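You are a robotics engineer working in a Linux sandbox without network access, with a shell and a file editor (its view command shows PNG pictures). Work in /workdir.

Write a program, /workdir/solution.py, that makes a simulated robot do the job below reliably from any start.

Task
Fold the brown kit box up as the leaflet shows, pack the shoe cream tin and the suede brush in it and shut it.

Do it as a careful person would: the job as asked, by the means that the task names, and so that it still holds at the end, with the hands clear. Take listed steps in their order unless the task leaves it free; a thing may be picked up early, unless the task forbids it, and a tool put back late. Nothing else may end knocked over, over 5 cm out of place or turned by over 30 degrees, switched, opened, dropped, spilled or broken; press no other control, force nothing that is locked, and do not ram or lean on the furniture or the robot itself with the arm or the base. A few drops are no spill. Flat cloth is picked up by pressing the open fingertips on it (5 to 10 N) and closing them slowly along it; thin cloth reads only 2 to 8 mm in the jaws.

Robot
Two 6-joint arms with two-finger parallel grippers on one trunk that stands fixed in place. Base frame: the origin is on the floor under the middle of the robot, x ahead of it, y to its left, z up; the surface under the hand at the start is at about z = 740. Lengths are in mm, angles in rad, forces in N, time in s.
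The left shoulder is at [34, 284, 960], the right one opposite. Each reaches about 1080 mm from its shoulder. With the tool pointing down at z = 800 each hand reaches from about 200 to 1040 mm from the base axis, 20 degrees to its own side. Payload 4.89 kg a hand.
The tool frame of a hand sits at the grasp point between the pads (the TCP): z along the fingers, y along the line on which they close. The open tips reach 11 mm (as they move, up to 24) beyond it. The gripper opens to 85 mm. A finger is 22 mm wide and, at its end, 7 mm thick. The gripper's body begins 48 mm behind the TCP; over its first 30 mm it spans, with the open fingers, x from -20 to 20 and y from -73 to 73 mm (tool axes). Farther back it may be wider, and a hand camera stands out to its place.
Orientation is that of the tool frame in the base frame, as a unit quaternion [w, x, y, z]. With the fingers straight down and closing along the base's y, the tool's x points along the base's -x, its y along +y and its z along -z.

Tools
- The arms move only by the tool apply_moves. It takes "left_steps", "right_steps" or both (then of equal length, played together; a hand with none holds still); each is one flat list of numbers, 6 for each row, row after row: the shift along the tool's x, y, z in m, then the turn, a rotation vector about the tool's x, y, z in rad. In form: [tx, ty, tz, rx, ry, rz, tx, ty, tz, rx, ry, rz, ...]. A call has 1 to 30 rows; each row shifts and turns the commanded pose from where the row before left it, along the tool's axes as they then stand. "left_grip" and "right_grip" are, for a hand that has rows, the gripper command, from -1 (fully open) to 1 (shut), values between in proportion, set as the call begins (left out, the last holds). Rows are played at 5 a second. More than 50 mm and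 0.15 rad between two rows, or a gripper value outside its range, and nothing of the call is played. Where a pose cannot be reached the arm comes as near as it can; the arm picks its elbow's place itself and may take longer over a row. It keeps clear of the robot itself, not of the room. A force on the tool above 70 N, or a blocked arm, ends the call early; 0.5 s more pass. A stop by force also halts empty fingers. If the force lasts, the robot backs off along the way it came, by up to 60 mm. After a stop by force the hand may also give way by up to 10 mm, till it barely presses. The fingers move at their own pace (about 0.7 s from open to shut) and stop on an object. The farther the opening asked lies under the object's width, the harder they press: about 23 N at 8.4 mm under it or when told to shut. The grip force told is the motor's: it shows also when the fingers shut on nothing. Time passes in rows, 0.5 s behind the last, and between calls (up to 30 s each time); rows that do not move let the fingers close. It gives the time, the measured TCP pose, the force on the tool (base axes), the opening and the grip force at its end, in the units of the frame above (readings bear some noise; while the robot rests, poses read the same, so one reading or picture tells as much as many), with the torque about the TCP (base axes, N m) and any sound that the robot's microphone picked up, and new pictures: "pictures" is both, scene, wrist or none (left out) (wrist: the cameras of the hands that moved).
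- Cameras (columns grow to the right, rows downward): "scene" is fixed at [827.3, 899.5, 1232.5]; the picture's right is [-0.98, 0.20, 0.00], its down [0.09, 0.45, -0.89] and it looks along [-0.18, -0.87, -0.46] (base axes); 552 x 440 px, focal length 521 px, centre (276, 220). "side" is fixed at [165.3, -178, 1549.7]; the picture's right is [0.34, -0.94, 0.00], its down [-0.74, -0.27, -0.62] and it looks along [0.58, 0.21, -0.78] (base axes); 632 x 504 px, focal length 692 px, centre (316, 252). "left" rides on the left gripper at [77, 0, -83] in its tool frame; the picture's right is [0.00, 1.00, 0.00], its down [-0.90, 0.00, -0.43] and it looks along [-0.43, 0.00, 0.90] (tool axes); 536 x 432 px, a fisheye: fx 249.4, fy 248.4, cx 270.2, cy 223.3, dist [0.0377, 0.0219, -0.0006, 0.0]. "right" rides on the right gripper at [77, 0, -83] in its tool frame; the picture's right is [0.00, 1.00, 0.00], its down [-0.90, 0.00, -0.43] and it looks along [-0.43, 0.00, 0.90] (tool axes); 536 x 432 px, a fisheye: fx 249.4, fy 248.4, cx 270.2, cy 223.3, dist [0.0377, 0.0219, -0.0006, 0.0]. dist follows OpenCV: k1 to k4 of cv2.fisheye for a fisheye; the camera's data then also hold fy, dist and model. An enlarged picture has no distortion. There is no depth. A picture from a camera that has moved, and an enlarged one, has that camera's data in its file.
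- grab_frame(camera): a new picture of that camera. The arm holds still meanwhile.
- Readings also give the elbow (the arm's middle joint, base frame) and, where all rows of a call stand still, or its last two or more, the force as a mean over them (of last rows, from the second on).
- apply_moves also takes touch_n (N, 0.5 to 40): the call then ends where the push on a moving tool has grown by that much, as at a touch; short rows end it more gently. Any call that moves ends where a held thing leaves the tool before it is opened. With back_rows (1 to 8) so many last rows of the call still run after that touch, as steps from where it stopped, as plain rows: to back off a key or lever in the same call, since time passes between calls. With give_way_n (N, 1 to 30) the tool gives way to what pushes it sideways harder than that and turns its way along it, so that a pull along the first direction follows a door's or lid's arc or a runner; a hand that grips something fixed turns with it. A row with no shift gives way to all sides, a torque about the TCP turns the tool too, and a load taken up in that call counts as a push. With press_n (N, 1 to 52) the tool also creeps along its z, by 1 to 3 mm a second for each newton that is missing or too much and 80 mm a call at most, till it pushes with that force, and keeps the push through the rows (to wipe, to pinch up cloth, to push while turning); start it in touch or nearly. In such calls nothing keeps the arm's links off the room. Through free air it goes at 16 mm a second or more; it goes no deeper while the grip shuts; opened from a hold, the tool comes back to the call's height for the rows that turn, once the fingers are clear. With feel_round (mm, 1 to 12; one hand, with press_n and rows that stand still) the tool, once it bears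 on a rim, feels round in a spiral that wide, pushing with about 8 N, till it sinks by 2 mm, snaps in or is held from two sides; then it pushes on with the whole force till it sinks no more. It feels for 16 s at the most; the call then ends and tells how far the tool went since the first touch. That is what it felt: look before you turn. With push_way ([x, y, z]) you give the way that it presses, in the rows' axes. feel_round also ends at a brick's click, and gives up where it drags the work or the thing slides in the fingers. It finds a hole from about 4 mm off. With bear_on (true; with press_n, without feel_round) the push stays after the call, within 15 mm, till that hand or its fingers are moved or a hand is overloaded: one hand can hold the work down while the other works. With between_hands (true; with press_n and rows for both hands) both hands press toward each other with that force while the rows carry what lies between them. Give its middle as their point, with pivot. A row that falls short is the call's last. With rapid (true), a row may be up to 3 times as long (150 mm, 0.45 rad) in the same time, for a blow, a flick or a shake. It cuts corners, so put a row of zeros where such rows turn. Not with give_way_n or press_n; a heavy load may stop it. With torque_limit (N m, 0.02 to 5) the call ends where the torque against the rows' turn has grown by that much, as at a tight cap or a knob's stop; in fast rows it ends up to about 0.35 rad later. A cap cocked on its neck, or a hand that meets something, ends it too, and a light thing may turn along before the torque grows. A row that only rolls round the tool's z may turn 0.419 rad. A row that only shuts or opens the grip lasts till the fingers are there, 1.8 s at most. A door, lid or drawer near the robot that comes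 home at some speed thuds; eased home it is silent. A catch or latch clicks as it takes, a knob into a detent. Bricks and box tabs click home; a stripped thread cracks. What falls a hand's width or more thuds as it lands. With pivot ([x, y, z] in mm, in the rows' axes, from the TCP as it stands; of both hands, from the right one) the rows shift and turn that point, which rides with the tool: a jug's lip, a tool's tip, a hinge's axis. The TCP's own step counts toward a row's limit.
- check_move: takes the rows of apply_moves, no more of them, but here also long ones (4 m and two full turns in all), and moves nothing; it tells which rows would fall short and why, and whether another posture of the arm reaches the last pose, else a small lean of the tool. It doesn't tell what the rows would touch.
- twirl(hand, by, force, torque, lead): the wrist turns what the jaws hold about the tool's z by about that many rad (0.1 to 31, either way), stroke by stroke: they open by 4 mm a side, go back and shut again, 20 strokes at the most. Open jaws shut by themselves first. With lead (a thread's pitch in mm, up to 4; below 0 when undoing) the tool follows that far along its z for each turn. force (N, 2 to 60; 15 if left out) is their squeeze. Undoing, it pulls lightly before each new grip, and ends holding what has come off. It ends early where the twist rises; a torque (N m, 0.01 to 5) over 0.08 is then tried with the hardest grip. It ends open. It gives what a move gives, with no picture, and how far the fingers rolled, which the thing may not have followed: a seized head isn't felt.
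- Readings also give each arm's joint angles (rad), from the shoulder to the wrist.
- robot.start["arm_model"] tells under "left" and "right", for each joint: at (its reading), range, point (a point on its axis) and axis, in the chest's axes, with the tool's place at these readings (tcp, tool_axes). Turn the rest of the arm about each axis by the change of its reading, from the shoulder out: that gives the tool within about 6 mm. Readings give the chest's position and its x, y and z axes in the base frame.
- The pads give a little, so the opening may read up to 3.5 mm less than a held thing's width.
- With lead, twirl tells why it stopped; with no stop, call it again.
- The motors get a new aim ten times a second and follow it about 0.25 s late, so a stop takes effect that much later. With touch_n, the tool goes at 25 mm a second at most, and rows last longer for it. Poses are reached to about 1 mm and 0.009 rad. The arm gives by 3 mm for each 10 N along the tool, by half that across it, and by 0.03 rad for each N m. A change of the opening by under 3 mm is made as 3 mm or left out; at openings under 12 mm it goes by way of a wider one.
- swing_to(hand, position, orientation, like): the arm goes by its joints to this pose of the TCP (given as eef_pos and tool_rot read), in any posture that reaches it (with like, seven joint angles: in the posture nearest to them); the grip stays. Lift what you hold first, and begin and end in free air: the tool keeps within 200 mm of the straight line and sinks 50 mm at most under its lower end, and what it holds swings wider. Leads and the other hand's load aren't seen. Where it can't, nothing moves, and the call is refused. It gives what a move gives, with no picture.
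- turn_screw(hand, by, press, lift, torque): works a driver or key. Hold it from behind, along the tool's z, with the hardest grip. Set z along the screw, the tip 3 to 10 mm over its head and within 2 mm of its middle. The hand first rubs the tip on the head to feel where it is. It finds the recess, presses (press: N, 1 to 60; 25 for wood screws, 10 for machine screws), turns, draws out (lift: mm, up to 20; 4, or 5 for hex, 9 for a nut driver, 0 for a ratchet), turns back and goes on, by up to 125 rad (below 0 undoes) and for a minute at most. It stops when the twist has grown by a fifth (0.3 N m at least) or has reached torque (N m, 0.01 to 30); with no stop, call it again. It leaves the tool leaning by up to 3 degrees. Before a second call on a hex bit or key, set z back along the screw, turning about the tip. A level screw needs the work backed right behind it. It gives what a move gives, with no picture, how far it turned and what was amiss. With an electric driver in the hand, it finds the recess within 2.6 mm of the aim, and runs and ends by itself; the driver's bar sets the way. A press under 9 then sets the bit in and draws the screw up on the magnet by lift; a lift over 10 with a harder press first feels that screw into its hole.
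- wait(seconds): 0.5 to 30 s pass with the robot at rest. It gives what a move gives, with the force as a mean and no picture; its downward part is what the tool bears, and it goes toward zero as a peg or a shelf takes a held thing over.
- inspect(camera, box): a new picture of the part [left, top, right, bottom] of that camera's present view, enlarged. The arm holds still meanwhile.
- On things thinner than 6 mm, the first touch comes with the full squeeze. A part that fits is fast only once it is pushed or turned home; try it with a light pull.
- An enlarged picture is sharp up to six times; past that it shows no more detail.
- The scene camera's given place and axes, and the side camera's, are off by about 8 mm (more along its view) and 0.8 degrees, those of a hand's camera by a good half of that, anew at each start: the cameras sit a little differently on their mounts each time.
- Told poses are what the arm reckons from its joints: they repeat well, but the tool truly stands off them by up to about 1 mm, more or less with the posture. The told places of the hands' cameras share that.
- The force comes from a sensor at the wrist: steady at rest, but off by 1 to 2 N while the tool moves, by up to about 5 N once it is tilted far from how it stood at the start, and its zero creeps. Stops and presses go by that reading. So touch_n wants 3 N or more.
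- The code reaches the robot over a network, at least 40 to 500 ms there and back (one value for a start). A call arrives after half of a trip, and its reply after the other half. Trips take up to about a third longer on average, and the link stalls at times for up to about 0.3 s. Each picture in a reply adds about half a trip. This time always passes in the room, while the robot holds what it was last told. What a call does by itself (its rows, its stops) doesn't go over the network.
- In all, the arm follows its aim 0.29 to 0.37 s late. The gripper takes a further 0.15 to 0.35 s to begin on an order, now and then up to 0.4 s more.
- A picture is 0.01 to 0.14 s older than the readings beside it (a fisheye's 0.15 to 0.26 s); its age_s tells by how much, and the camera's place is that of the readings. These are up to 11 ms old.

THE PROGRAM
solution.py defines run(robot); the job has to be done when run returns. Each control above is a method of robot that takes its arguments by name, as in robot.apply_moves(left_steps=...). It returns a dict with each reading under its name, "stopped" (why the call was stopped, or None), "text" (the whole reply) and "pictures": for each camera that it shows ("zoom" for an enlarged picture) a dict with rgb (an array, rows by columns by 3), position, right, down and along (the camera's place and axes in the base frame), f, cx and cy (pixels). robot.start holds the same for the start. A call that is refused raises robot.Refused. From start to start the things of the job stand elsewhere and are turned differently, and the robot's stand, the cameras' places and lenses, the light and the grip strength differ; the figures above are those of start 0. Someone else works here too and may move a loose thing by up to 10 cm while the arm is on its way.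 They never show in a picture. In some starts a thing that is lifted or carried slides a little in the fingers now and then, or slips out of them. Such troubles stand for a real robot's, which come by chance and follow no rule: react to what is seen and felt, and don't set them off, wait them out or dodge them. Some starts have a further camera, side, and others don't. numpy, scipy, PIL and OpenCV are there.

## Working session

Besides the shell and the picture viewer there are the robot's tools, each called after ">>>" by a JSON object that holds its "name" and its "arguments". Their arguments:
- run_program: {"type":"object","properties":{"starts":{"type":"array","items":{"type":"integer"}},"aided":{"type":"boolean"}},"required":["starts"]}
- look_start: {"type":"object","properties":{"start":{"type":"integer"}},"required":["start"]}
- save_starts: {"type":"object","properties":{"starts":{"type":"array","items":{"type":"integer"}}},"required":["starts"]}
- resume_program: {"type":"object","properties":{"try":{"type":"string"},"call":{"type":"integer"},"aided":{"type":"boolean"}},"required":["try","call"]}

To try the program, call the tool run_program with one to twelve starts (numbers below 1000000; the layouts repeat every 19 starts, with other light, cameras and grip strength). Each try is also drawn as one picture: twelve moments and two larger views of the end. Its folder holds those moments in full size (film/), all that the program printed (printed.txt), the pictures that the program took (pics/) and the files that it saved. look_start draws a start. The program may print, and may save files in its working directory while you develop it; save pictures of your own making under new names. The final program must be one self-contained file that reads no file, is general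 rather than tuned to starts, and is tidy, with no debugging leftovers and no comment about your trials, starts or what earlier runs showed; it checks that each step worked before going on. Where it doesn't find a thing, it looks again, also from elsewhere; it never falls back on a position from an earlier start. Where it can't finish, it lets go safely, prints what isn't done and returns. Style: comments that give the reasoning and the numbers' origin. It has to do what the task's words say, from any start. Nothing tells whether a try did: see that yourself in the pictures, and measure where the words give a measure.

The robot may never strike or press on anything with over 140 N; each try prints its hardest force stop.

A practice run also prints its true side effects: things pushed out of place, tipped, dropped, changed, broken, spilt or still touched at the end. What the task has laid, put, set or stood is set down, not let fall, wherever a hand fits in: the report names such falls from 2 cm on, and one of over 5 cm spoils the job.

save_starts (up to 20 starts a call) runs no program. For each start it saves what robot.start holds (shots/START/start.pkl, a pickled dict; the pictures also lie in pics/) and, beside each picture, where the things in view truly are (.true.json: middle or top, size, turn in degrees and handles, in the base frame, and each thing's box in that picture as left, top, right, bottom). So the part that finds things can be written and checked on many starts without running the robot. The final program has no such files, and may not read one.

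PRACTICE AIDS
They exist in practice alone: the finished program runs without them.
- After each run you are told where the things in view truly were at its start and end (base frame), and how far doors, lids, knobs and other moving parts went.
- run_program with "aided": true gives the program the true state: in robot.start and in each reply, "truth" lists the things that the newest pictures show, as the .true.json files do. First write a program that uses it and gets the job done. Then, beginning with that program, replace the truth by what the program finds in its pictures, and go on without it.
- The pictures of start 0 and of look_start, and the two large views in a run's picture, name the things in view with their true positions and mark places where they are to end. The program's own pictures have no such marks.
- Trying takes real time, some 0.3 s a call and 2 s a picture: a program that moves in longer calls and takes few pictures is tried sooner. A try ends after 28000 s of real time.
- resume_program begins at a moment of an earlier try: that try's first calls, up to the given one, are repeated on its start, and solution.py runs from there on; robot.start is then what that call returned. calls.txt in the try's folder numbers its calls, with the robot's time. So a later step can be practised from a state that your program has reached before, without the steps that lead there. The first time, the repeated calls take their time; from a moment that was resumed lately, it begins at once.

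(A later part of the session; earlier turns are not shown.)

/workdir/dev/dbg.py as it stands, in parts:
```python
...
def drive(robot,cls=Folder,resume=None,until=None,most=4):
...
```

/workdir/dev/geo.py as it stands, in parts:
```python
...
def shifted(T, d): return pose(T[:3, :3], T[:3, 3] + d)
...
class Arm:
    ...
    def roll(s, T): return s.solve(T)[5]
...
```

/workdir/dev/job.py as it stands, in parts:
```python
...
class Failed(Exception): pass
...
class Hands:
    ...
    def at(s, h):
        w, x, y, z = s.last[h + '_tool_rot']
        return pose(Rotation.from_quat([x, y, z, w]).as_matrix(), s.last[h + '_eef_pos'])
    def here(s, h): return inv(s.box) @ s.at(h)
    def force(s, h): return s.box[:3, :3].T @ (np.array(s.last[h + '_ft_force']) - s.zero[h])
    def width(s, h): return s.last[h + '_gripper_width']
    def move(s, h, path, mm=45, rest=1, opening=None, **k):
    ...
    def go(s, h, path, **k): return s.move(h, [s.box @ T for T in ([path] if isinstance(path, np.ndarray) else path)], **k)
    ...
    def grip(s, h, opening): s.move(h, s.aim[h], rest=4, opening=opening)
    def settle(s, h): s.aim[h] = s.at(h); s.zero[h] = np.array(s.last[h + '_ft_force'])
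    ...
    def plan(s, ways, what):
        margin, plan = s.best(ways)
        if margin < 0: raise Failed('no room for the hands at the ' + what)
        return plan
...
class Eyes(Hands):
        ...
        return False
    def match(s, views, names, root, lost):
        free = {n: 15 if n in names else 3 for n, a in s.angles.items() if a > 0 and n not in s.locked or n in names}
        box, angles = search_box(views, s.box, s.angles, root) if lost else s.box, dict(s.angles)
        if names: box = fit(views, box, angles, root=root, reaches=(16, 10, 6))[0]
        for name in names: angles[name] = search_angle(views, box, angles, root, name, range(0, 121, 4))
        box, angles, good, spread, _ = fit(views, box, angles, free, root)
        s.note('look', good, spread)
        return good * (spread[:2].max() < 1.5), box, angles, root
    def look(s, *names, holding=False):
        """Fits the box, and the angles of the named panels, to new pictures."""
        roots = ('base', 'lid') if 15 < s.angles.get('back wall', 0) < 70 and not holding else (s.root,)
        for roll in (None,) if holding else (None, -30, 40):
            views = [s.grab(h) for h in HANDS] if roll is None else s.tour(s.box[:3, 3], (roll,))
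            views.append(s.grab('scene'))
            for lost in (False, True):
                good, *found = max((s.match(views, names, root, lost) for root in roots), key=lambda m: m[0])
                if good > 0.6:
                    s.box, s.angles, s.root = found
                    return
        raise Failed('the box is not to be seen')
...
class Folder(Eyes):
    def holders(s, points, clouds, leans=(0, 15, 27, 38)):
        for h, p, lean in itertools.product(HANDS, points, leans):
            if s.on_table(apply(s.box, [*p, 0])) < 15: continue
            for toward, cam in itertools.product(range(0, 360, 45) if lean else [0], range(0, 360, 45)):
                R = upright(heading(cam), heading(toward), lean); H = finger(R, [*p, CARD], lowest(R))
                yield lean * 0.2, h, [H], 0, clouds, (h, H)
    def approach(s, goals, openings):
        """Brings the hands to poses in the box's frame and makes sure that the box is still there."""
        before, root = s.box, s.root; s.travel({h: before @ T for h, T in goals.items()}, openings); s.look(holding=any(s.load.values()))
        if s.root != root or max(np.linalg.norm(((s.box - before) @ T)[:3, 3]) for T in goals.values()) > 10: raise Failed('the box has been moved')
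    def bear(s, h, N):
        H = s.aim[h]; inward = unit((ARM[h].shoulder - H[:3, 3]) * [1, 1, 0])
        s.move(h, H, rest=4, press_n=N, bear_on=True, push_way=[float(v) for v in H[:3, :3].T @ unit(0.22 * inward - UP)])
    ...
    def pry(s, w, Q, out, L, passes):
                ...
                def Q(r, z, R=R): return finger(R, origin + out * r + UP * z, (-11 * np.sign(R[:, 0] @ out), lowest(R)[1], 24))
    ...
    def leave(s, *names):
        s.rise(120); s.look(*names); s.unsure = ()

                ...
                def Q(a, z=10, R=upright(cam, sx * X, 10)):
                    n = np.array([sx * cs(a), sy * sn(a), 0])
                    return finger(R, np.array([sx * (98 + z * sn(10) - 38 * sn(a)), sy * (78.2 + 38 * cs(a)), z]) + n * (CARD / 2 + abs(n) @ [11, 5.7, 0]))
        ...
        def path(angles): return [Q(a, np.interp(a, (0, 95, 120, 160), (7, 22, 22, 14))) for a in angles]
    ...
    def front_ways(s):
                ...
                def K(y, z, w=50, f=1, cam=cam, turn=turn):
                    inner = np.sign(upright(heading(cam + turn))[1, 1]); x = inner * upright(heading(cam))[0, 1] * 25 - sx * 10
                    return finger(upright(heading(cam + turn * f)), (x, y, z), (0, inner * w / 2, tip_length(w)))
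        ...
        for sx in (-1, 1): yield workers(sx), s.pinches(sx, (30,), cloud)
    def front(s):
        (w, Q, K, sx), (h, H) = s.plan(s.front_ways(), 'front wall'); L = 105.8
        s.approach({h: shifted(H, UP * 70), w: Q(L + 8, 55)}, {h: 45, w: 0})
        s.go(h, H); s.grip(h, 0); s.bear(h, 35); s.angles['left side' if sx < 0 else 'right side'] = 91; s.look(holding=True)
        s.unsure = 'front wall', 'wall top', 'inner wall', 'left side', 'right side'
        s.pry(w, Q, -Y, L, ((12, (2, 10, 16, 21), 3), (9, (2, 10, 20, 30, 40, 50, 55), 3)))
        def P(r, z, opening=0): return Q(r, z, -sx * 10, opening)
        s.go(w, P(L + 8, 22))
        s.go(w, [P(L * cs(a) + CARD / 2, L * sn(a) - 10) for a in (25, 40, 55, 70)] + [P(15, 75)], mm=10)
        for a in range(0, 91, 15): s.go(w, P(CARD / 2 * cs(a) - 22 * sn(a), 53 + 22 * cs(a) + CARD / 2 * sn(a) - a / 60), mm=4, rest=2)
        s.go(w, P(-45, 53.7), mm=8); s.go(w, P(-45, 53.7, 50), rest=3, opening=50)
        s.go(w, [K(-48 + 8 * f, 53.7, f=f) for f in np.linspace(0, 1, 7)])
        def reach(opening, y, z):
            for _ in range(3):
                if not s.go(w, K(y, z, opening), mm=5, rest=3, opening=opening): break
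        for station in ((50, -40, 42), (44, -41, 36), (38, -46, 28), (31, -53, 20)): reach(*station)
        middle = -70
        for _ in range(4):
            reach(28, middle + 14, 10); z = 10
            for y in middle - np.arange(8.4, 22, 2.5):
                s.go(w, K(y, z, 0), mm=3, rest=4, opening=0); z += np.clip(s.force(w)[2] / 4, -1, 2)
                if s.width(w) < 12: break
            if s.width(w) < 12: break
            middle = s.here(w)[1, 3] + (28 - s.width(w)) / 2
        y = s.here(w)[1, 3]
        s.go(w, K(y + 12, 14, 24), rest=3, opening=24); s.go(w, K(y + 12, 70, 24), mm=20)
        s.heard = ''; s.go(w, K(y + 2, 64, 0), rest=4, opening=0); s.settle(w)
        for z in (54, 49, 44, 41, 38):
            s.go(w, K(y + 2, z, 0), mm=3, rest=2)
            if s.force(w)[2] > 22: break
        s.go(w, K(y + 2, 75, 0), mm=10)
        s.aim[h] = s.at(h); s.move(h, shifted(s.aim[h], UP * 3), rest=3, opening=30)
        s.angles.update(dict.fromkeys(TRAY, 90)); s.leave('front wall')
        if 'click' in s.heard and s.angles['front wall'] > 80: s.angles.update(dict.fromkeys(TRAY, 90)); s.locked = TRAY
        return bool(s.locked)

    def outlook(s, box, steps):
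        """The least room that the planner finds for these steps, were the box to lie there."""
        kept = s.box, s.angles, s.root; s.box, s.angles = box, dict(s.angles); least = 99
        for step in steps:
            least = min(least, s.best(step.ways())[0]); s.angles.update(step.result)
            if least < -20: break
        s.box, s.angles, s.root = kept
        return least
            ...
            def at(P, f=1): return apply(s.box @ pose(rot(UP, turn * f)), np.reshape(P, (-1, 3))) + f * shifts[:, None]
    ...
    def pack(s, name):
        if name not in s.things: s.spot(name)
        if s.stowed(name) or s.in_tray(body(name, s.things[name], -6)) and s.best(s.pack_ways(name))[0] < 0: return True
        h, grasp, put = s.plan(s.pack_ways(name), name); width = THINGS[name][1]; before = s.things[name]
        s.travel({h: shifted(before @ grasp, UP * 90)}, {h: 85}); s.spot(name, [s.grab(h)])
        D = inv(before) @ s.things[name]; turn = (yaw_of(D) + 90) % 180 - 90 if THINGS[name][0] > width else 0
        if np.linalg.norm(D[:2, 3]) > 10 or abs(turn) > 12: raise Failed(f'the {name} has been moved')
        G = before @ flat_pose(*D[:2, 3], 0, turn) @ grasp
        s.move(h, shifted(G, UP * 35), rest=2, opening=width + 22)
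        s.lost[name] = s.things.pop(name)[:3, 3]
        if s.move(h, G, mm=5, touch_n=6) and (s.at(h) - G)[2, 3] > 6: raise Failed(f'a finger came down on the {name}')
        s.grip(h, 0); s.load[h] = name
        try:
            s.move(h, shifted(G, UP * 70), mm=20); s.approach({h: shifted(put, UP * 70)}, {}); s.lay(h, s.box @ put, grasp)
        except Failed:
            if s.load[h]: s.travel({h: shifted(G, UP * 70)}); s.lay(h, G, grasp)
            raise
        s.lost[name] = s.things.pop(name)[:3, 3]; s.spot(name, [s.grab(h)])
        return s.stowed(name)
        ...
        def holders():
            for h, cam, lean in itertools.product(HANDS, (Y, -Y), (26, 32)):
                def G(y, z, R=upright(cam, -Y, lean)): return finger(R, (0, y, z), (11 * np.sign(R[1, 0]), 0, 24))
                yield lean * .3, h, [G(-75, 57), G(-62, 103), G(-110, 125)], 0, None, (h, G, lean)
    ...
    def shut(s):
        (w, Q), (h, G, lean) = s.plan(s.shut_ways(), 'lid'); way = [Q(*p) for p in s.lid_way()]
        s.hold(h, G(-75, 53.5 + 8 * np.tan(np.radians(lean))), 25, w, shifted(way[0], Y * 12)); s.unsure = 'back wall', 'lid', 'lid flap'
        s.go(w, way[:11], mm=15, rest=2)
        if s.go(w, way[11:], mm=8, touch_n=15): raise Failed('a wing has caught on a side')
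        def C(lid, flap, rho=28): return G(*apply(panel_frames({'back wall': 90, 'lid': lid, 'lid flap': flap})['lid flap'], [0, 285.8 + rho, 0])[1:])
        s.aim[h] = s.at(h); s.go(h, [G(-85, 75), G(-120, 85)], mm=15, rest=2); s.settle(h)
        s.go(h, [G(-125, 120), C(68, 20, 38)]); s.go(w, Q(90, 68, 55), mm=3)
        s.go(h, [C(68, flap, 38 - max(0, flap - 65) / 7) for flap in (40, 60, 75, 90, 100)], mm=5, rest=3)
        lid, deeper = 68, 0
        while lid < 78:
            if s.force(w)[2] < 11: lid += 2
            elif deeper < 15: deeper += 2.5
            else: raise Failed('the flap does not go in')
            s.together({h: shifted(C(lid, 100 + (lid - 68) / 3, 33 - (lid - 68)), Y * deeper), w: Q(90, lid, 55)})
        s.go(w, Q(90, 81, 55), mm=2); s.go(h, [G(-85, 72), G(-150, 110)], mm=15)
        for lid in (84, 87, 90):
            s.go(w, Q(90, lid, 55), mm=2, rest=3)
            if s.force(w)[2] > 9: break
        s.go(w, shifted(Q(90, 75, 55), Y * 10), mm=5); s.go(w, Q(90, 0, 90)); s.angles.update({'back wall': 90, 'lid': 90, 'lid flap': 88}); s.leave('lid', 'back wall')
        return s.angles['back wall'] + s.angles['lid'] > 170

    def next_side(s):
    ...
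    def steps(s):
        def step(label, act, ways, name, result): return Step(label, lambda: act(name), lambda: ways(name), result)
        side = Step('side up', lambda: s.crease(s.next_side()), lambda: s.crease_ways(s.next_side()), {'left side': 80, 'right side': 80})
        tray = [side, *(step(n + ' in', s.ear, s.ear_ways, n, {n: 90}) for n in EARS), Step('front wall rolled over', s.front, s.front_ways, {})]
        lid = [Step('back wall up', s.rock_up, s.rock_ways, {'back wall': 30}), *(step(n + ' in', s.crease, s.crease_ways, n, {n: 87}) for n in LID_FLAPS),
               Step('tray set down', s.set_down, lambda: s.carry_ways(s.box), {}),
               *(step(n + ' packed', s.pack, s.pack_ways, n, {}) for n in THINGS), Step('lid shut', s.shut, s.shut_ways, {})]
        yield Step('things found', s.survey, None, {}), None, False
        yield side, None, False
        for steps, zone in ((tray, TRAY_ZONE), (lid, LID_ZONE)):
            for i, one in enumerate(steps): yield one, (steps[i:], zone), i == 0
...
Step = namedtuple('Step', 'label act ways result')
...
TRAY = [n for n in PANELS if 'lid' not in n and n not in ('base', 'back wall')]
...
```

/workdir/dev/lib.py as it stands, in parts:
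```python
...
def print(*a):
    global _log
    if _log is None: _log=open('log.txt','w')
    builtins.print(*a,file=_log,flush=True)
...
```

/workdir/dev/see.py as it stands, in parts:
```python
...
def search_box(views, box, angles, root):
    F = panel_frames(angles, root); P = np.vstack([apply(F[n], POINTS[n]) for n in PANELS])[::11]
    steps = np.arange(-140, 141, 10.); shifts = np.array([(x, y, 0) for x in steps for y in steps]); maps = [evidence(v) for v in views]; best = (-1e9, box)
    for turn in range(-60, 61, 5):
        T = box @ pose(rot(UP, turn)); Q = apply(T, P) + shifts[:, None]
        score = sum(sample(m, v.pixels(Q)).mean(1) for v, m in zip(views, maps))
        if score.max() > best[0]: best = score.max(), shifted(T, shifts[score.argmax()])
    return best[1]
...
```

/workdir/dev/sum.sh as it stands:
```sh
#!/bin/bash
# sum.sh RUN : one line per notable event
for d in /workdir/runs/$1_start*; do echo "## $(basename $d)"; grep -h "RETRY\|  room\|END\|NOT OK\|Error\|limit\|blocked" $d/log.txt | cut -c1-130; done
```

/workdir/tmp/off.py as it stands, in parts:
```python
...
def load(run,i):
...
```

```bash
cd /workdir; cat > tmp/fr.py <<'E'
import re,glob,sys
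for d in sorted(glob.glob(f'/workdir/runs/{sys.argv[1]}_start*')):
    t=open(d+'/log.txt').read()
    if '== 7 ' not in t: continue
    A={}; out=[]; z=None; sec=False; roll=[]
    for l in t.split('\n'):
        if l.startswith('== 7'): sec=True
        if sec and (l.startswith('== 8') or 'RETRY' in l): break
        if 'LOOK' not in l: A.update({k:int(v) for k,v in re.findall(r'([A-Z]+)=(-?\d+)',l)})
        m=re.search(r'\] (\w+):(\d+) [LR]\((.*?)\) F\((.*?)\)',l)
        if not(sec and m): continue
        p=eval(m[3]); F=eval(m[4]); dd=re.search(r'd\((.*?)\)',l); dy=eval(dd[1])[1] if dd else 0
        if m[1]=='pry' and p[2]<4: z=p[2]
        if m[1]=='front' and z is not None and not out: roll.append((m[2],F,dict(A),dy))
        if m[1]=='reach' and len(out)<5: out.append(f'{F[1]:.0f}/{F[2]:.0f}')
    ln=max({r[0] for r in roll},key=lambda k:sum(r[0]==k for r in roll)); R=[r for r in roll if r[0]==ln]
    def sh(r): return f"F{r[1][1]:.0f}/{r[1][2]:.0f} "+'/'.join(str(r[2].get(k)) for k in('WT','IW','LFE','RFE'))
    print(d.split('/')[-1].replace('start',''),f'z{z:.1f} dy{R[-1][3]:.1f}',sh(R[-2]),'|',sh(R[-1]),'|',sh(roll[-2]),'|',' '.join(out))
E
python3 tmp/fr.py '05[01]'
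```

```text
050_0 z-1.3 dy3.4 F-0/10 45/10/111/100 | F1/10 61/10/97/103 | F0/3 77/9/90/102 | 0/5 1/7 2/6 3/5 3/3
050_1 z-1.0 dy2.2 F-1/9 48/14/109/100 | F2/10 62/14/90/102 | F0/3 79/12/90/97 | -1/4 0/5 1/6 2/6 3/5
050_10 z-1.4 dy2.1 F-2/11 45/14/108/98 | F2/9 64/14/90/98 | F0/3 79/12/90/95 | 0/3 -0/4 0/5 2/4 3/3
050_12 z0.1 dy0.9 F-3/12 43/20/113/98 | F1/9 62/20/98/102 | F0/4 75/17/90/99 | -0/3 -0/3 0/6 4/0 2/4
050_13 z0.9 dy2.0 F-2/8 53/11/111/102 | F0/10 68/11/98/105 | F1/3 82/10/90/101 | 0/4 1/8 0/4 2/5 2/4
050_14 z-0.4 dy2.4 F-0/9 52/9/103/101 | F1/10 68/9/93/105 | F0/4 82/10/90/99 | 2/4 1/7 1/5 3/6 2/4
050_15 z1.0 dy0.4 F-5/9 53/18/116/98 | F-6/14 58/23/113/100 | F1/6 68/24/90/98 | -0/4 0/3 0/2 1/4 1/6
050_16 z0.8 dy1.1 F-1/9 54/11/111/102 | F0/10 68/11/104/105 | F0/3 81/10/90/101 | 0/4 -2/9 0/4 2/4 2/1
050_17 z-0.9 dy2.7 F-0/9 51/11/101/101 | F2/9 68/11/90/104 | F0/2 80/11/90/99 | 0/3 0/7 1/4 2/5 2/3
050_3 z-1.2 dy3.6 F-0/10 48/12/99/100 | F2/10 65/12/90/103 | F-0/3 80/9/90/100 | -0/5 0/6 1/6 2/6 2/4
050_4 z-1.0 dy2.0 F-1/9 50/11/103/101 | F1/10 66/11/90/104 | F0/3 78/11/90/101 | -0/4 1/7 1/5 3/6 2/4
051_21 z0.3 dy2.9 F-4/14 45/14/109/98 | F1/9 67/14/90/98 | F1/4 80/14/90/94 | 1/8 2/3 1/5 2/5 3/5
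051_24 z-2.0 dy1.6 F-1/8 47/13/107/100 | F0/8 63/13/94/102 | F-0/2 76/9/90/99 | 1/3 -0/4 0/4 2/4 2/3
051_25 z-2.0 dy1.0 F-0/-1 4/-2/86/86 | F0/-1 4/-2/86/86 | F0/-0 4/-2/86/86 | 0/-0 -0/-0 0/-0 0/0 0/-0
051_26 z-0.7 dy1.8 F-2/12 43/18/110/97 | F2/8 64/18/90/97 | F0/3 77/16/90/94 | 1/4 -0/4 2/5 3/2 2/4
051_27 z2.1 dy-0.2 F-5/11 55/15/117/98 | F-6/15 58/27/113/98 | F1/5 68/23/93/99 | -5/13 -18/26 -22/38 -25/22 -17/20
051_28 z-0.3 dy3.3 F-3/14 44/14/110/99 | F1/10 67/12/90/102 | F1/4 80/10/90/100 | -1/4 0/7 -0/6 1/6 2/4
051_29 z-1.5 dy2.5 F-2/12 43/14/108/98 | F2/10 60/18/90/98 | F1/3 75/15/90/95 | 0/4 -0/4 1/7 2/6 3/4
051_30 z0.4 dy0.3 F-4/12 44/16/110/97 | F1/8 64/17/95/99 | F0/2 77/15/90/95 | 1/3 -0/4 0/6 2/5 3/3
051_36 z0.6 dy2.9 F-3/11 46/15/110/98 | F1/8 66/15/90/98 | F0/3 79/12/90/95 | -0/4 0/5 0/6 1/5 2/2
051_37 z-0.3 dy1.8 F0/9 52/12/102/101 | F1/10 67/12/90/104 | F1/2 80/10/90/100 | 0/3 1/6 1/6 2/5 3/4
```

```bash
cd /workdir; awk '/== 13 /,/== 14/' runs/051_start29/log.txt | grep -v "look 0\|LOOK" | cut -c1-150 | head -22; awk '/== 14 /,/RETRY/' runs/051_start37/log.txt | grep -v "look 0\|LOOK" | cut -c1-150 | tail -6
```

```text
== 13 suede brush packed @292 t=686 cpu=73
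 plan suede brush 12 [('r', 0)]
  find suede brush [0.95]
 [295] pack:457 R(-69.5,-307.7,39.7) F(0.6,0.9,0.0) w52  d(1.0,0.3,-0.1)
 [296] pack:459 R(-69.7,-307.8,4.6) F(0.4,0.5,-0.3) w52  d(1.0,0.3,-0.1)
 [297] pack:460 R(-69.7,-307.8,4.8) F(0.3,0.4,0.6) w30  d(1.0,0.3,-0.1)
 [298] pack:462 R(-69.7,-307.7,74.5) F(0.3,0.7,-0.3) w30  d(1.0,0.3,-0.1)
  ![299] stopped in row 18 (right hand): the held thing left the tool; the commanded pose is now the measured heard: thud
 RETRY suede brush packed: the suede brush is not in the jaws
  find suede brush [0.87 0.24]
 plan suede brush 12 [('l', 0)]
  find suede brush [0.93]
 [317] pack:457 L(45.4,-243.5,37.4) F(0.2,-0.4,-0.2) w52  d(1.0,0.6,-0.2)
 [318] pack:459 L(45.4,-243.5,2.3) F(0.3,-0.2,-0.4) w52  d(1.0,0.6,-0.2)
 [319] pack:460 L(45.4,-243.5,2.4) F(0.3,-0.2,-0.2) w30  d(1.0,0.6,-0.2)
 [320] pack:462 L(45.9,-242.9,72.1) F(-0.1,-0.0,-0.4) w30  d(1.0,0.6,-0.2)
  ![321] stopped in row 6 (left hand): the held thing left the tool; the commanded pose is now the measured o heard: thud
 RETRY suede brush packed: the suede brush is not in the jaws
  find suede brush [0.88 0.28]
 plan suede brush 12 [('l', 0)]
  find suede brush [0.94]
 [338] pack:457 L(47.9,-217.5,36.9) F(0.7,-0.2,-0.2) w52  d(0.6,-0.4,0.0)
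  find shoe cream tin [0.9]
 [322] pack:457 R(-165.5,-200.7,36.1) F(-0.5,0.4,0.4) w76  d(-0.3,0.3,0.1)
 [323] pack:459 R(-165.7,-200.7,0.4) F(-0.1,0.3,0.7) w76  d(-0.3,0.3,0.1)
 [324] pack:460 R(-165.7,-200.8,0.4) F(-0.2,0.4,0.6)   d(-0.3,0.3,0.1)
 [325] pack:462 R(-165.6,-200.9,70.4) F(-0.9,0.4,-0.9)   d(-0.3,0.3,0.1)
 RETRY shoe cream tin packed: the shoe cream tin is not in the jaws
```

```bash
cd /workdir; grep -l "box has been moved" runs/05*/log.txt; python3 - <<'E'
t=open('dev/job.py').read()
i=t.index('    def front(s):'); j=t.index('    def outlook')
t=t[:i]+'''    def front(s):
        (w, Q, K, sx), (h, H) = s.plan(s.front_ways(), 'front wall'); L = 105.8
        wall, bent = s.angles.get('front wall', 0), s.angles.get('inner wall', 0) > 30
        s.approach({h: shifted(H, UP * 70), w: Q(L + 8, 55)}, {h: 45, w: 0})
        s.go(h, H); s.grip(h, 0); s.bear(h, 35); s.angles['left side' if sx < 0 else 'right side'] = 91; s.look(holding=True)
        s.unsure = 'front wall', 'left side', 'right side'; s.heard = ''
        def P(r, z, opening=0): return Q(r, z, -sx * 10, opening)
        if wall < 15 and not bent: s.pry(w, Q, -Y, L, ((12, (2, 10, 16, 21), 3), (9, (2, 10, 20, 30, 40, 50, 55), 3)))
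        if wall > 80: s.go(w, [P(L + 8, 80), P(-45, 80)])
        elif bent: s.go(w, [P(L + 8, 12), P(55, 12)]); s.go(w, [P(35, 24), P(15, 40), P(CARD / 2, 46), P(-2, 54), P(-22, 53)], mm=4, rest=2)
        else:
            s.go(w, P(L + 8, 8))
            s.go(w, [P(L * cs(a) + CARD / 2, L * sn(a) - 14) for a in (12, 25, 40, 55, 70)] + [P(15, 75)], mm=10); back = 0
            for a in (0, 15, 30, 45, 60, 75, 90, 90):
                s.go(w, P(back + CARD / 2 * cs(a) - 22 * sn(a), 53 + 22 * cs(a) + CARD / 2 * sn(a) - a / 60), mm=4, rest=2)
                if a >= 60: back += np.clip(-0.5 * s.force(w)[1], 0, 2.5)
            if s.force(w)[2] < 3: raise Failed('the front wall has not come up')
        z = 80 if wall > 80 else 53.7
        s.go(w, P(-45, z), mm=8); s.go(w, P(-45, z, 50), rest=3, opening=50)
        s.go(w, [K(-48 + 8 * f, z, f=f) for f in np.linspace(0, 1, 7)])
        def reach(opening, y, z):
            for _ in range(3):
                if not s.go(w, K(y, z, opening), mm=5, rest=3, opening=opening): break
        for station in ((31, -53, 70), (31, -53, 20)) if wall > 80 else ((50, -40, 42), (44, -41, 36), (38, -46, 28), (31, -53, 20)): reach(*station)
        reach(28, -56, 10); z = 10
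        for y in np.arange(-78.4, -92, -2.5):
            s.go(w, K(y, z, 0), mm=3, rest=4, opening=0); z += np.clip(s.force(w)[2] / 4, -1, 2)
            if s.width(w) < 12 or 'click' in s.heard or s.force(w)[1] > 15: break
        y = min(s.here(w)[1, 3], -74) if s.width(w) < 12 else -77
        s.go(w, K(y + 12, 14, 24), rest=3, opening=24); s.go(w, K(y + 12, 70, 24), mm=20)
        s.go(w, K(y + 2, 64, 0), rest=4, opening=0); s.settle(w)
        for z in (54, 49, 44, 41, 38):
            s.go(w, K(y + 2, z, 0), mm=3, rest=2)
            if s.force(w)[2] > 22: break
        s.go(w, K(y + 2, 75, 0), mm=10)
        s.aim[h] = s.at(h); s.move(h, shifted(s.aim[h], UP * 3), rest=3, opening=30)
        s.angles.update(dict.fromkeys(TRAY, 90)); s.leave('front wall')
        if s.angles['front wall'] > 80 and ('click' in s.heard or wall > 80): s.angles.update(dict.fromkeys(TRAY, 90)); s.locked = TRAY
        return bool(s.locked)

'''+t[j:]
def sub(a,b):
    global t
    assert t.count(a)==1,(a,t.count(a)); t=t.replace(a,b)
sub("def match(s, views, names, root, lost):","def match(s, views, names, root, guess, lost):")
sub("""        free = {n: 15 if n in names else 3 for n, a in s.angles.items() if a > 0 and n not in s.locked or n in names}
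        box, angles = search_box(views, s.box, s.angles, root) if lost else s.box, dict(s.angles)
""","""        angles = {**s.angles, **guess}; box = search_box(views, s.box, angles, root) if lost else s.box
        free = {n: 15 if n in names else 3 for n in PANELS if n in names or angles.get(n, 0) > 0 and n not in s.locked}
""")
sub("""else (s.root,)
""","""else (s.root,)
        guesses = [{'wall top': a, 'inner wall': a} for a in (90, 50, 0)] if 'front wall' in names else [{}]
""")
sub("s.match(views, names, root, lost) for root in roots)","s.match(views, names, root, guess, lost) for root in roots for guess in guesses)")
sub("""        s.grip(h, 0); s.load[h] = name
""","""        s.grip(h, 0)
        if not -8 < s.width(h) - width < 5: raise Failed(f'the jaws have missed the {name}')
        s.load[h] = name
""")
sub("""        return s.angles['back wall'] + s.angles['lid'] > 170
""","""        return s.angles['back wall'] + s.angles['lid'] > 166
    def press_ways(s):
        def options():
            for cost, h, (H,), w, cloud, _ in s.holders([(0, -73)], None, (0, 15)):
                if abs(H[1, 0]) > 0.9: H = shifted(H, UP * 51); yield cost, h, [shifted(H, UP * 40), H], w, cloud, (h, H)
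        yield options(),
    def press_lid(s):
        h, H = s.plan(s.press_ways(), 'lid'); s.approach({h: shifted(H, UP * 60)}, {h: 0}); s.unsure = 'lid', 'back wall'
        s.go(h, shifted(H, UP * 30), rest=2); s.settle(h); s.go(h, shifted(H, -UP * 6), mm=3, touch_n=10); down = (s.here(h) - H)[2, 3] < 4
        s.go(h, shifted(H, UP * 20), mm=5); s.leave('lid', 'back wall')
        return down and s.angles['back wall'] + s.angles['lid'] > 172
""")
sub("Step('lid shut', s.shut, s.shut_ways, {})]","Step('lid shut', s.shut, s.shut_ways, {}), Step('lid pressed home', s.press_lid, s.press_ways, {})]")
open('dev/job.py','w').write(t)
E
grep -h "== 7 \|== 8 " runs/051_start27/log.txt runs/051_start25/log.txt runs/050_start15/log.txt; grep -h "== 15\|END" runs/051_start24/log.txt | cut -c1-60; cat > solution.py <<'E'
import sys; sys.path.insert(0,'/workdir/dev')
from dbg import *
def run(robot): drive(robot,most=3,until=lambda first:first)
E
```

```text
== 7 front wall rolled over @148 t=412 cpu=75
== 7 front wall rolled over @132 t=312 cpu=47
== 8 back wall up @248 t=528 cpu=53
== 7 front wall rolled over @152 t=404 cpu=75
== 8 back wall up @204 t=507 cpu=78
== 15 lid shut @341 t=816 cpu=116
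END 370 t=881 BW=87 FW=89 IW=90 LBE=90 LFE=90 LW=91 LID=88 F
```

```bash
cd /workdir; cat > solution.py <<'E'
import sys; sys.path.insert(0,'/workdir/dev')
from dbg import *
class T(Folder):
    tripped=False
    def trip(s):
        if not T.tripped: T.tripped=True; raise Failed('forced for the test')
    def together(s,goals): s.trip(); super().together(goals)
    def move(s,h,path,*a,**k):
        t=round(s.robot.start['time_s'])
        if abs(t-404)<3 and k.get('opening')==50 or abs(t-312)<3 and k.get('opening')==24: s.trip()
        return super().move(h,path,*a,**k)
def run(robot): drive(robot,T,most=3,until=lambda first:first+(first==15))
E
```

```text
(no output)
```

>>> {"name": "resume_program", "arguments": {"try": "051_start27", "call": 148, "aided": true}}

```text
start 27: the program ran to its end; ended at 536 s after 54 calls; force stops 0; side effects: none; picture: runs/052_start27/film.png
truly, at the start (base frame, mm): brown kit box middle [627.0, -33.0, 741.0], turned -12.0 degrees; shoe cream tin middle [369.0, -175.0, 750.0], turned -132.0 degrees; brown kit box inside top [627.0, -31.0, 743.0], turned -12.0 degrees; suede brush middle [448.0, -224.0, 752.0], turned 68.0 degrees; brown kit box lid middle [668.0, 172.0, 741.0], turned to -0.0 degrees (shut 90.0, open 0.0); brown kit box lid flap middle [688.0, 268.0, 741.0], turned to 0.0 degrees (shut 90.0, open 0.0); brown kit box right lid wing middle [779.0, 153.0, 741.0], turned to 0.0 degrees (shut 90.0, open 0.0); brown kit box left lid wing middle [560.0, 198.0, 741.0], turned to 0.0 degrees (shut 90.0, open 0.0); brown kit box back wall middle [648.0, 72.0, 741.0], turned to -0.0 degrees (shut 90.0, open 0.0); brown kit box right back ear middle [768.0, 47.0, 741.0], turned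 to 0.0 degrees (shut 90.0, open 0.0); brown kit box left back ear middle [528.0, 96.0, 741.0], turned to 0.0 degrees (shut 90.0, open 0.0); brown kit box inner wall middle [594.0, -194.0, 741.0], turned to -0.0 degrees (shut 90.0, open 0.0); brown kit box wall top middle [599.0, -166.0, 741.0], turned to -0.0 degrees (shut 90.0, open 0.0); leaflet middle [806.0, -256.0, 873.0], turned -134.0 degrees; brown kit box front wall middle [605.0, -138.0, 741.0], turned to -0.0 degrees (shut 90.0, open 0.0); brown kit box left front ear middle [486.0, -114.0, 741.0], turned to -0.0 degrees (shut 90.0, open 0.0)
truly, at the end (base frame, mm): brown kit box middle [602.0, 28.0, 741.0], turned -12.0 degrees; shoe cream tin middle [369.0, -175.0, 750.0], turned -132.0 degrees; brown kit box inside top [603.0, 29.0, 743.0], turned -12.0 degrees; suede brush middle [448.0, -224.0, 752.0], turned 68.0 degrees; brown kit box left side middle [509.0, 48.0, 767.0], turned to 90.8 degrees (shut 90.0, open 0.0); brown kit box left back ear middle [553.0, 117.0, 767.0], turned to 92.7 degrees (shut 90.0, open 0.0); brown kit box left front ear middle [520.0, -35.0, 767.0], turned to 89.6 degrees (shut 90.0, open 0.0); brown kit box wall top middle [586.0, -49.0, 793.0], turned to 90.1 degrees (shut 90.0, open 0.0); brown kit box inner wall middle [586.0, -45.0, 767.0], turned to 89.1 degrees (shut 90.0, open 0.0); brown kit box front wall middle [585.0, -52.0, 767.0], turned to 89.4 degrees (shut 90.0, open 0.0); brown kit box back wall middle [625.0, 133.0, 742.0], turned to 0.0 degrees (shut 90.0, open 0.0); brown kit box right front ear middle [652.0, -63.0, 767.0], turned to 89.6 degrees (shut 90.0, open 0.0); brown kit box right back ear middle [686.0, 90.0, 767.0], turned to 88.5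 degrees (shut 90.0, open 0.0); brown kit box right side middle [697.0, 7.0, 767.0], turned to 89.2 degrees (shut 90.0, open 0.0); brown kit box left lid wing middle [539.0, 259.0, 742.0], turned to 0.0 degrees (shut 90.0, open 0.0); brown kit box lid middle [647.0, 232.0, 742.0], turned to -0.0 degrees (shut 90.0, open 0.0)
truly, parts that move: brown kit box lid turns from 90 (shut) to 0 (open) degrees: -0 at the start, -0.3 to -0 on the way, -0 at the end; brown kit box lid flap turns from 90 (shut) to 0 (open) degrees: 0 at the start, 0 to 0 on the way, 0 at the end; brown kit box right lid wing turns from 90 (shut) to 0 (open) degrees: 0 at the start, 0 to 0 on the way, 0 at the end; brown kit box left lid wing turns from 90 (shut) to 0 (open) degrees: 0 at the start, 0 to 0 on the way, 0 at the end; brown kit box back wall turns from 90 (shut) to 0 (open) degrees: -0 at the start, -0 to 0.3 on the way, 0 at the end; brown kit box right back ear turns from 90 (shut) to 0 (open) degrees: 0 at the start, -18.1 to 160.1 on the way, 88.5 at the end; brown kit box left back ear turns from 90 (shut) to 0 (open) degrees: 0 at the start, -26.5 to 172 on the way, 92.7 at the end; brown kit box inner wall turns from 90 (shut) to 0 (open) degrees: -0 at the start, -0 to 108.2 on the way, 89.1 at the end
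```

>>> {"name": "resume_program", "arguments": {"try": "051_start25", "call": 132, "aided": true}}

```text
start 25: the program ran to its end; ended at 471 s after 82 calls; force stops 0; side effects: none; picture: runs/053_start25/film.png
truly, at the start (base frame, mm): brown kit box middle [620.0, 88.0, 741.0], turned -55.0 degrees; shoe cream tin middle [395.0, -33.0, 750.0], turned -147.0 degrees; brown kit box inside top [622.0, 89.0, 743.0], turned -55.0 degrees; suede brush middle [420.0, -164.0, 752.0], turned -61.0 degrees; leaflet middle [843.0, -138.0, 873.0], turned -138.0 degrees; brown kit box left back ear middle [638.0, 250.0, 741.0], turned to 0.0 degrees (shut 90.0, open 0.0); brown kit box left lid wing middle [730.0, 302.0, 741.0], turned to 0.0 degrees (shut 90.0, open 0.0); brown kit box right front ear middle [603.0, -73.0, 741.0], turned to -0.0 degrees (shut 90.0, open 0.0); brown kit box back wall middle [708.0, 150.0, 741.0], turned to -0.0 degrees (shut 90.0, open 0.0); brown kit box lid middle [792.0, 209.0, 741.0], turned to 0.0 degrees (shut 90.0, open 0.0); brown kit box left side middle [550.0, 188.0, 741.0], turned to 0.0 degrees (shut 90.0, open 0.0); brown kit box right side middle [691.0, -12.0, 741.0], turned to 0.0 degrees (shut 90.0, open 0.0); brown kit box lid flap middle [872.0, 265.0, 741.0], turned to 0.0 degrees (shut 90.0, open 0.0); brown kit box right lid wing middle [859.0, 119.0, 741.0], turned to 0.0 degrees (shut 90.0, open 0.0); brown kit box wall top middle [509.0, 10.0, 741.0], turned to -0.0 degrees (shut 90.0, open 0.0); brown kit box front wall middle [533.0, 27.0, 741.0], turned to -0.0 degrees (shut 90.0, open 0.0)
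truly, at the end (base frame, mm): brown kit box middle [613.0, 90.0, 741.0], turned -55.0 degrees; shoe cream tin middle [395.0, -33.0, 750.0], turned -147.0 degrees; brown kit box inside top [614.0, 91.0, 743.0], turned -55.0 degrees; suede brush middle [420.0, -164.0, 752.0], turned -61.0 degrees; brown kit box left side middle [558.0, 169.0, 767.0], turned to 90.6 degrees (shut 90.0, open 0.0); brown kit box left back ear middle [640.0, 192.0, 767.0], turned to 85.8 degrees (shut 90.0, open 0.0); brown kit box left front ear middle [510.0, 101.0, 767.0], turned to 89.6 degrees (shut 90.0, open 0.0); brown kit box wall top middle [548.0, 45.0, 793.0], turned to 90.2 degrees (shut 90.0, open 0.0); brown kit box inner wall middle [551.0, 48.0, 767.0], turned to 89.0 degrees (shut 90.0, open 0.0); brown kit box back wall middle [701.0, 151.0, 741.0], turned to 0.0 degrees (shut 90.0, open 0.0); brown kit box front wall middle [546.0, 44.0, 767.0], turned to 89.4 degrees (shut 90.0, open 0.0); brown kit box right front ear middle [587.0, -10.0, 767.0], turned to 89.6 degrees (shut 90.0, open 0.0); brown kit box right back ear middle [717.0, 79.0, 767.0], turned to 87.7 degrees (shut 90.0, open 0.0); brown kit box right side middle [668.0, 11.0, 767.0], turned to 89.3 degrees (shut 90.0, open 0.0); brown kit box left lid wing middle [724.0, 303.0, 742.0], turned to 0.0 degrees (shut 90.0, open 0.0); brown kit box lid middle [785.0, 210.0, 742.0], turned to -0.0 degrees (shut 90.0, open 0.0)
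truly, parts that move: brown kit box left back ear turns from 90 (shut) to 0 (open) degrees: 0 at the start, -18.1 to 161.1 on the way, 85.8 at the end; brown kit box left lid wing turns from 90 (shut) to 0 (open) degrees: 0 at the start, 0 to 0 on the way, 0 at the end; brown kit box right front ear turns from 90 (shut) to 0 (open) degrees: -0 at the start, -12.8 to 160.9 on the way, 89.6 at the end; brown kit box back wall turns from 90 (shut) to 0 (open) degrees: -0 at the start, -0 to 0.3 on the way, 0 at the end; brown kit box lid turns from 90 (shut) to 0 (open) degrees: 0 at the start, -0.3 to 0 on the way, -0 at the end; brown kit box left side turns from 90 (shut) to 0 (open) degrees: 0 at the start, 0 to 142.9 on the way, 90.6 at the end; brown kit box right side turns from 90 (shut) to 0 (open) degrees: 0 at the start, 0 to 140.8 on the way, 89.3 at the end; brown kit box lid flap turns from 90 (shut) to 0 (open) degrees: 0 at the start, 0 to 0 on the way, 0 at the end
```

>>> {"name": "resume_program", "arguments": {"try": "050_start15", "call": 152, "aided": true}}

```text
start 15: the program ran to its end; ended at 561 s after 83 calls; force stops 1, the hardest at 70 N; side effects: none; picture: runs/054_start15/film.png
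truly, at the start (base frame, mm): brown kit box middle [622.0, 68.0, 741.0], turned -54.0 degrees; shoe cream tin middle [335.0, -33.0, 750.0], turned -142.0 degrees; brown kit box inside top [623.0, 69.0, 743.0], turned -54.0 degrees; suede brush middle [436.0, -123.0, 752.0], turned 87.0 degrees; brown kit box left side middle [549.0, 166.0, 741.0], turned to 0.0 degrees (shut 90.0, open 0.0); brown kit box left front ear middle [463.0, 102.0, 741.0], turned to -0.0 degrees (shut 90.0, open 0.0); brown kit box left back ear middle [635.0, 230.0, 741.0], turned to 0.0 degrees (shut 90.0, open 0.0); leaflet middle [842.0, -91.0, 873.0], turned -138.0 degrees; brown kit box front wall middle [536.0, 4.0, 741.0], turned to -0.0 degrees (shut 90.0, open 0.0); brown kit box back wall middle [708.0, 132.0, 741.0], turned to -0.0 degrees (shut 90.0, open 0.0); brown kit box right front ear middle [608.0, -94.0, 741.0], turned to -0.0 degrees (shut 90.0, open 0.0); brown kit box wall top middle [512.0, -13.0, 741.0], turned to -0.0 degrees (shut 90.0, open 0.0); brown kit box inner wall middle [490.0, -30.0, 741.0], turned to -0.0 degrees (shut 90.0, open 0.0); brown kit box left lid wing middle [727.0, 284.0, 741.0], turned to 0.0 degrees (shut 90.0, open 0.0); brown kit box right side middle [695.0, -30.0, 741.0], turned to 0.0 degrees (shut 90.0, open 0.0); brown kit box lid middle [790.0, 192.0, 741.0], turned to 0.0 degrees (shut 90.0, open 0.0)
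truly, at the end (base frame, mm): brown kit box middle [610.0, 133.0, 741.0], turned -53.0 degrees; shoe cream tin middle [335.0, -33.0, 750.0], turned -142.0 degrees; brown kit box inside top [612.0, 134.0, 743.0], turned -53.0 degrees; suede brush middle [436.0, -123.0, 752.0], turned 87.0 degrees; brown kit box left side middle [552.0, 210.0, 767.0], turned to 90.5 degrees (shut 90.0, open 0.0); brown kit box left back ear middle [633.0, 235.0, 767.0], turned to 87.5 degrees (shut 90.0, open 0.0); brown kit box left front ear middle [507.0, 140.0, 767.0], turned to 89.6 degrees (shut 90.0, open 0.0); brown kit box wall top middle [547.0, 86.0, 792.0], turned to 91.2 degrees (shut 90.0, open 0.0); brown kit box inner wall middle [551.0, 88.0, 767.0], turned to 88.0 degrees (shut 90.0, open 0.0); brown kit box front wall middle [545.0, 84.0, 767.0], turned to 89.4 degrees (shut 90.0, open 0.0); brown kit box back wall middle [696.0, 198.0, 742.0], turned to 0.0 degrees (shut 90.0, open 0.0); brown kit box right front ear middle [588.0, 32.0, 767.0], turned to 89.6 degrees (shut 90.0, open 0.0); brown kit box right back ear middle [714.0, 126.0, 767.0], turned to 88.8 degrees (shut 90.0, open 0.0); brown kit box right side middle [668.0, 56.0, 767.0], turned to 89.4 degrees (shut 90.0, open 0.0); brown kit box left lid wing middle [713.0, 350.0, 742.0], turned to 0.0 degrees (shut 90.0, open 0.0); brown kit box lid middle [778.0, 259.0, 742.0], turned to -0.0 degrees (shut 90.0, open 0.0)
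truly, parts that move: brown kit box left side turns from 90 (shut) to 0 (open) degrees: 0 at the start, 0 to 144.5 on the way, 90.5 at the end; brown kit box left front ear turns from 90 (shut) to 0 (open) degrees: -0 at the start, -22.4 to 162.8 on the way, 89.6 at the end; brown kit box left back ear turns from 90 (shut) to 0 (open) degrees: 0 at the start, -22.4 to 164.6 on the way, 87.5 at the end; brown kit box front wall turns from 90 (shut) to 0 (open) degrees: -0 at the start, -0 to 91.3 on the way, 89.4 at the end; brown kit box back wall turns from 90 (shut) to 0 (open) degrees: -0 at the start, -0 to 0.3 on the way, 0 at the end; brown kit box right front ear turns from 90 (shut) to 0 (open) degrees: -0 at the start, -19.6 to 166.8 on the way, 89.6 at the end; brown kit box wall top turns from 90 (shut) to 0 (open) degrees: -0 at the start, -0 to 97.5 on the way, 91.2 at the end; brown kit box inner wall turns from 90 (shut) to 0 (open) degrees: -0 at the start, -0 to 109 on the way, 88 at the end
```

>>> {"name": "resume_program", "arguments": {"try": "051_start24", "call": 341, "aided": true}}

```text
start 24: the program ran to its end; ended at 937 s after 57 calls; force stops 0; side effects: none; picture: runs/055_start24/film.png
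truly, at the start (base frame, mm): brown kit box middle [700.0, 132.0, 741.0], turned -28.0 degrees; shoe cream tin middle [481.0, -33.0, 750.0], turned -144.0 degrees; brown kit box inside top [701.0, 134.0, 743.0], turned -28.0 degrees; suede brush middle [620.0, -144.0, 752.0], turned -79.0 degrees; brown kit box left back ear middle [643.0, 284.0, 741.0], turned to 0.0 degrees (shut 90.0, open 0.0); brown kit box left lid wing middle [702.0, 372.0, 741.0], turned to 0.0 degrees (shut 90.0, open 0.0); brown kit box back wall middle [751.0, 227.0, 741.0], turned to -0.0 degrees (shut 90.0, open 0.0); brown kit box lid middle [799.0, 317.0, 741.0], turned to -0.0 degrees (shut 90.0, open 0.0); brown kit box left side middle [592.0, 190.0, 741.0], turned to 0.0 degrees (shut 90.0, open 0.0); brown kit box inner wall middle [623.0, -13.0, 741.0], turned to -0.0 degrees (shut 90.0, open 0.0); brown kit box wall top middle [636.0, 12.0, 741.0], turned to -0.0 degrees (shut 90.0, open 0.0); brown kit box lid flap middle [845.0, 403.0, 741.0], turned to 0.0 degrees (shut 90.0, open 0.0); brown kit box right front ear middle [757.0, -20.0, 741.0], turned to -0.0 degrees (shut 90.0, open 0.0); brown kit box front wall middle [650.0, 38.0, 741.0], turned to -0.0 degrees (shut 90.0, open 0.0); brown kit box right lid wing middle [899.0, 267.0, 741.0], turned to 0.0 degrees (shut 90.0, open 0.0); brown kit box right back ear middle [858.0, 169.0, 741.0], turned to 0.0 degrees (shut 90.0, open 0.0)
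truly, at the end (base frame, mm): brown kit box middle [691.0, -1.0, 741.0], turned 0.0 degrees; shoe cream tin middle [653.0, -1.0, 753.0], turned 7.0 degrees; brown kit box inside top [691.0, 1.0, 743.0], turned 0.0 degrees; suede brush middle [738.0, 0.0, 755.0], turned -90.0 degrees; brown kit box wall top middle [692.0, -79.0, 793.0], turned to 89.5 degrees (shut 90.0, open 0.0); brown kit box lid middle [691.0, 6.0, 792.0], turned to 92.5 degrees (shut 90.0, open 0.0); brown kit box lid flap middle [691.0, -71.0, 771.0], turned to 87.2 degrees (shut 90.0, open 0.0); brown kit box inner wall middle [692.0, -75.0, 767.0], turned to 89.7 degrees (shut 90.0, open 0.0); brown kit box front wall middle [692.0, -83.0, 767.0], turned to 89.4 degrees (shut 90.0, open 0.0); brown kit box right front ear middle [759.0, -79.0, 767.0], turned to 89.6 degrees (shut 90.0, open 0.0); brown kit box left front ear middle [625.0, -80.0, 767.0], turned to 89.6 degrees (shut 90.0, open 0.0); brown kit box right lid wing middle [783.0, 4.0, 773.0], turned to 89.9 degrees (shut 90.0, open 0.0); brown kit box left lid wing middle [599.0, 2.0, 773.0], turned to 90.5 degrees (shut 90.0, open 0.0); brown kit box right side middle [788.0, 0.0, 767.0], turned to 89.3 degrees (shut 90.0, open 0.0); brown kit box left side middle [595.0, -1.0, 767.0], turned to 90.9 degrees (shut 90.0, open 0.0); brown kit box back wall middle [690.0, 82.0, 767.0], turned to 87.5 degrees (shut 90.0, open 0.0)
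truly, parts that move: brown kit box left back ear turns from 90 (shut) to 0 (open) degrees: 0 at the start, -16.6 to 162.6 on the way, 89.5 at the end; brown kit box left lid wing turns from 90 (shut) to 0 (open) degrees: 0 at the start, 0 to 165.1 on the way, 90.5 at the end; brown kit box back wall turns from 90 (shut) to 0 (open) degrees: -0 at the start, -0.2 to 90.5 on the way, 87.5 at the end; brown kit box lid turns from 90 (shut) to 0 (open) degrees: -0 at the start, -0.5 to 92.5 on the way, 92.5 at the end; brown kit box left side turns from 90 (shut) to 0 (open) degrees: 0 at the start, 0 to 142.3 on the way, 90.9 at the end; brown kit box inner wall turns from 90 (shut) to 0 (open) degrees: -0 at the start, -0 to 108.9 on the way, 89.7 at the end; brown kit box wall top turns from 90 (shut) to 0 (open) degrees: -0 at the start, -0 to 98.1 on the way, 89.5 at the end; brown kit box lid flap turns from 90 (shut) to 0 (open) degrees: 0 at the start, 0 to 120.4 on the way, 87.2 at the end
```

```bash
cd /workdir; cp dev/job.py bak/job_055.py; for r in 052 053 054 055; do dev/sum.sh $r | grep -v END; done; python3 tmp/fr.py 052; awk '/RETRY/{c++} c==1' runs/054_start15/log.txt | grep -v "look 0" | cut -c1-135 | sed 's/front://' | head -22
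```

```text
## 052_start27
## 053_start25
 RETRY front wall rolled over: forced for the test
## 054_start15
 RETRY front wall rolled over: forced for the test
  ![35] stopped in row 1 (left hand): the force on the tool passed its limit at 70 N (the readings are from  
 RETRY front wall rolled over: the left hand was stopped in row 1 (left hand): the force on the tool passed its limit at 70 N (the
## 055_start24
 RETRY lid shut: forced for the test
052_27 z2.1 dy-1.0 F1/9 73/11/93/98 | F1/8 74/11/93/98 | F-1/3 86/9/93/95 | -0/4 -2/8 3/1 1/5 2/4
 RETRY front wall rolled over: forced for the test
  ![35] stopped in row 1 (left hand): the force on the tool passed its limit at 70 N (the readings are from  
 [35] let_go:554 L(-97.9,16.7,2.6) F(-1.4,-1.7,2.5) w24 LS=88 d(-0.4,0.8,0.3)
```

```bash
cd /workdir; awk '/RETRY/{c++} c==2' runs/054_start15/log.txt | grep -v "look 0" | cut -c1-125 | sed 's/front://;s/ d(.*//' | sed -n '2,24p'; awk '/== 16/,0' runs/055_start24/log.txt | grep -v "look 0" | cut -c1-100 | sed 's/ d(.*)//'
```

```text
 [39] LOOK b (0.2,11.7,0.4)
 plan front wall 22 [('r', ''), ('l', 14)]
 [44] LOOK b (-0.3,-0.4,-0.0)
 [45] 339 L(-96.6,14.0,6.7) F(1.1,0.0,-0.4) w45 FW=52 IW=3 LFE=87 LS=80 RFE=89 RS=80 WT=42
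 [46] 339 L(-96.5,14.0,6.8) F(1.0,0.1,-0.8) w3 LS=91
 [47] bear:246 L(-96.4,14.2,5.3) F(1.6,-2.4,33.9) w3 
 [50] LOOK b (0.6,-0.1,0.5)
 [51] 346 R(10.7,-207.2,8.5) F(-0.2,0.1,-0.5)  
 [52] 347 R(10.2,-108.5,75.5) F(0.1,0.6,-0.2)  FW=61 WT=45
 [53] 349 R(10.1,-94.8,75.7) F(0.7,-0.7,0.4)  FW=70 LFE=89 WT=50
 [54] 349 R(10.1,-89.2,75.6) F(-0.2,-0.7,0.8)  FW=74
 [55] 349 R(10.3,-83.9,73.3) F(0.4,-0.7,1.1)  FW=76 WT=55
 [56] 349 R(10.5,-78.4,70.2) F(-0.6,-0.6,1.8)  FW=79 IW=6 WT=61
 [57] 349 R(10.6,-74.5,66.6) F(-1.1,-0.4,3.8)  FW=81 IW=8 RFE=92 WT=67
 [58] 349 R(10.5,-71.8,62.3) F(-0.2,0.7,4.9)  IW=9 RFE=96 RS=83 WT=74
 [59] 349 R(10.7,-70.7,57.3) F(0.2,0.8,6.6)  RFE=98 RS=87 WT=84
 [60] 349 R(10.6,-70.7,56.5) F(0.4,0.8,5.4)  WT=85
 [61] 353 R(11.0,-49.2,55.8) F(-0.7,-2.0,3.0)  FW=90 LFE=90 RFE=101 WT=81
 [62] 353 R(11.0,-48.0,52.4) F(0.8,0.5,2.6) w50 FW=86 RFE=97 WT=85
 [63] 354 R(35.7,-65.8,52.1) F(0.4,0.1,1.1) w50 FW=79 RFE=94 RS=89 WT=90
 [64] reach:357 R(35.7,-64.1,43.2) F(0.7,1.2,5.7) w51 FW=81 IW=20 RS=91
 [65] reach:357 R(35.5,-64.0,40.1) F(-0.0,-3.4,11.3) w46 FW=84 IW=26 RFE=96 WT=88
  ![66] stopped in row 5 (right hand): the held thing left the tool; the commanded pose is now the measured  
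== 16 lid pressed home @46 t=916 cpu=11
 plan lid 22 [('l', 0)]
 [50] LOOK b (0.9,0.0,0.1) 
 [51] press_lid:532 L(-0.1,-72.2,83.7) F(0.1,0.9,-0.6)  
  ![52] stopped in row 13 (left hand): the force on the tool changed by as much as was asked; the co
 [52] press_lid:532 L(-0.0,-73.3,52.4) F(-0.2,-1.4,1.4)  LID=92 FLAP=87
 [53] press_lid:533 L(-0.2,-73.3,73.7) F(-0.2,-1.4,-0.4)  
 [57] LOOK b (-0.1,-0.3,-0.0) BW=87/88 LID=99/92
END 57 t=935 BW=88 FW=89 IW=90 LFE=90 LW=90 LS=91 LID=92 FLAP=87 RFE=90 RW=90 RS=89 WT=90
```

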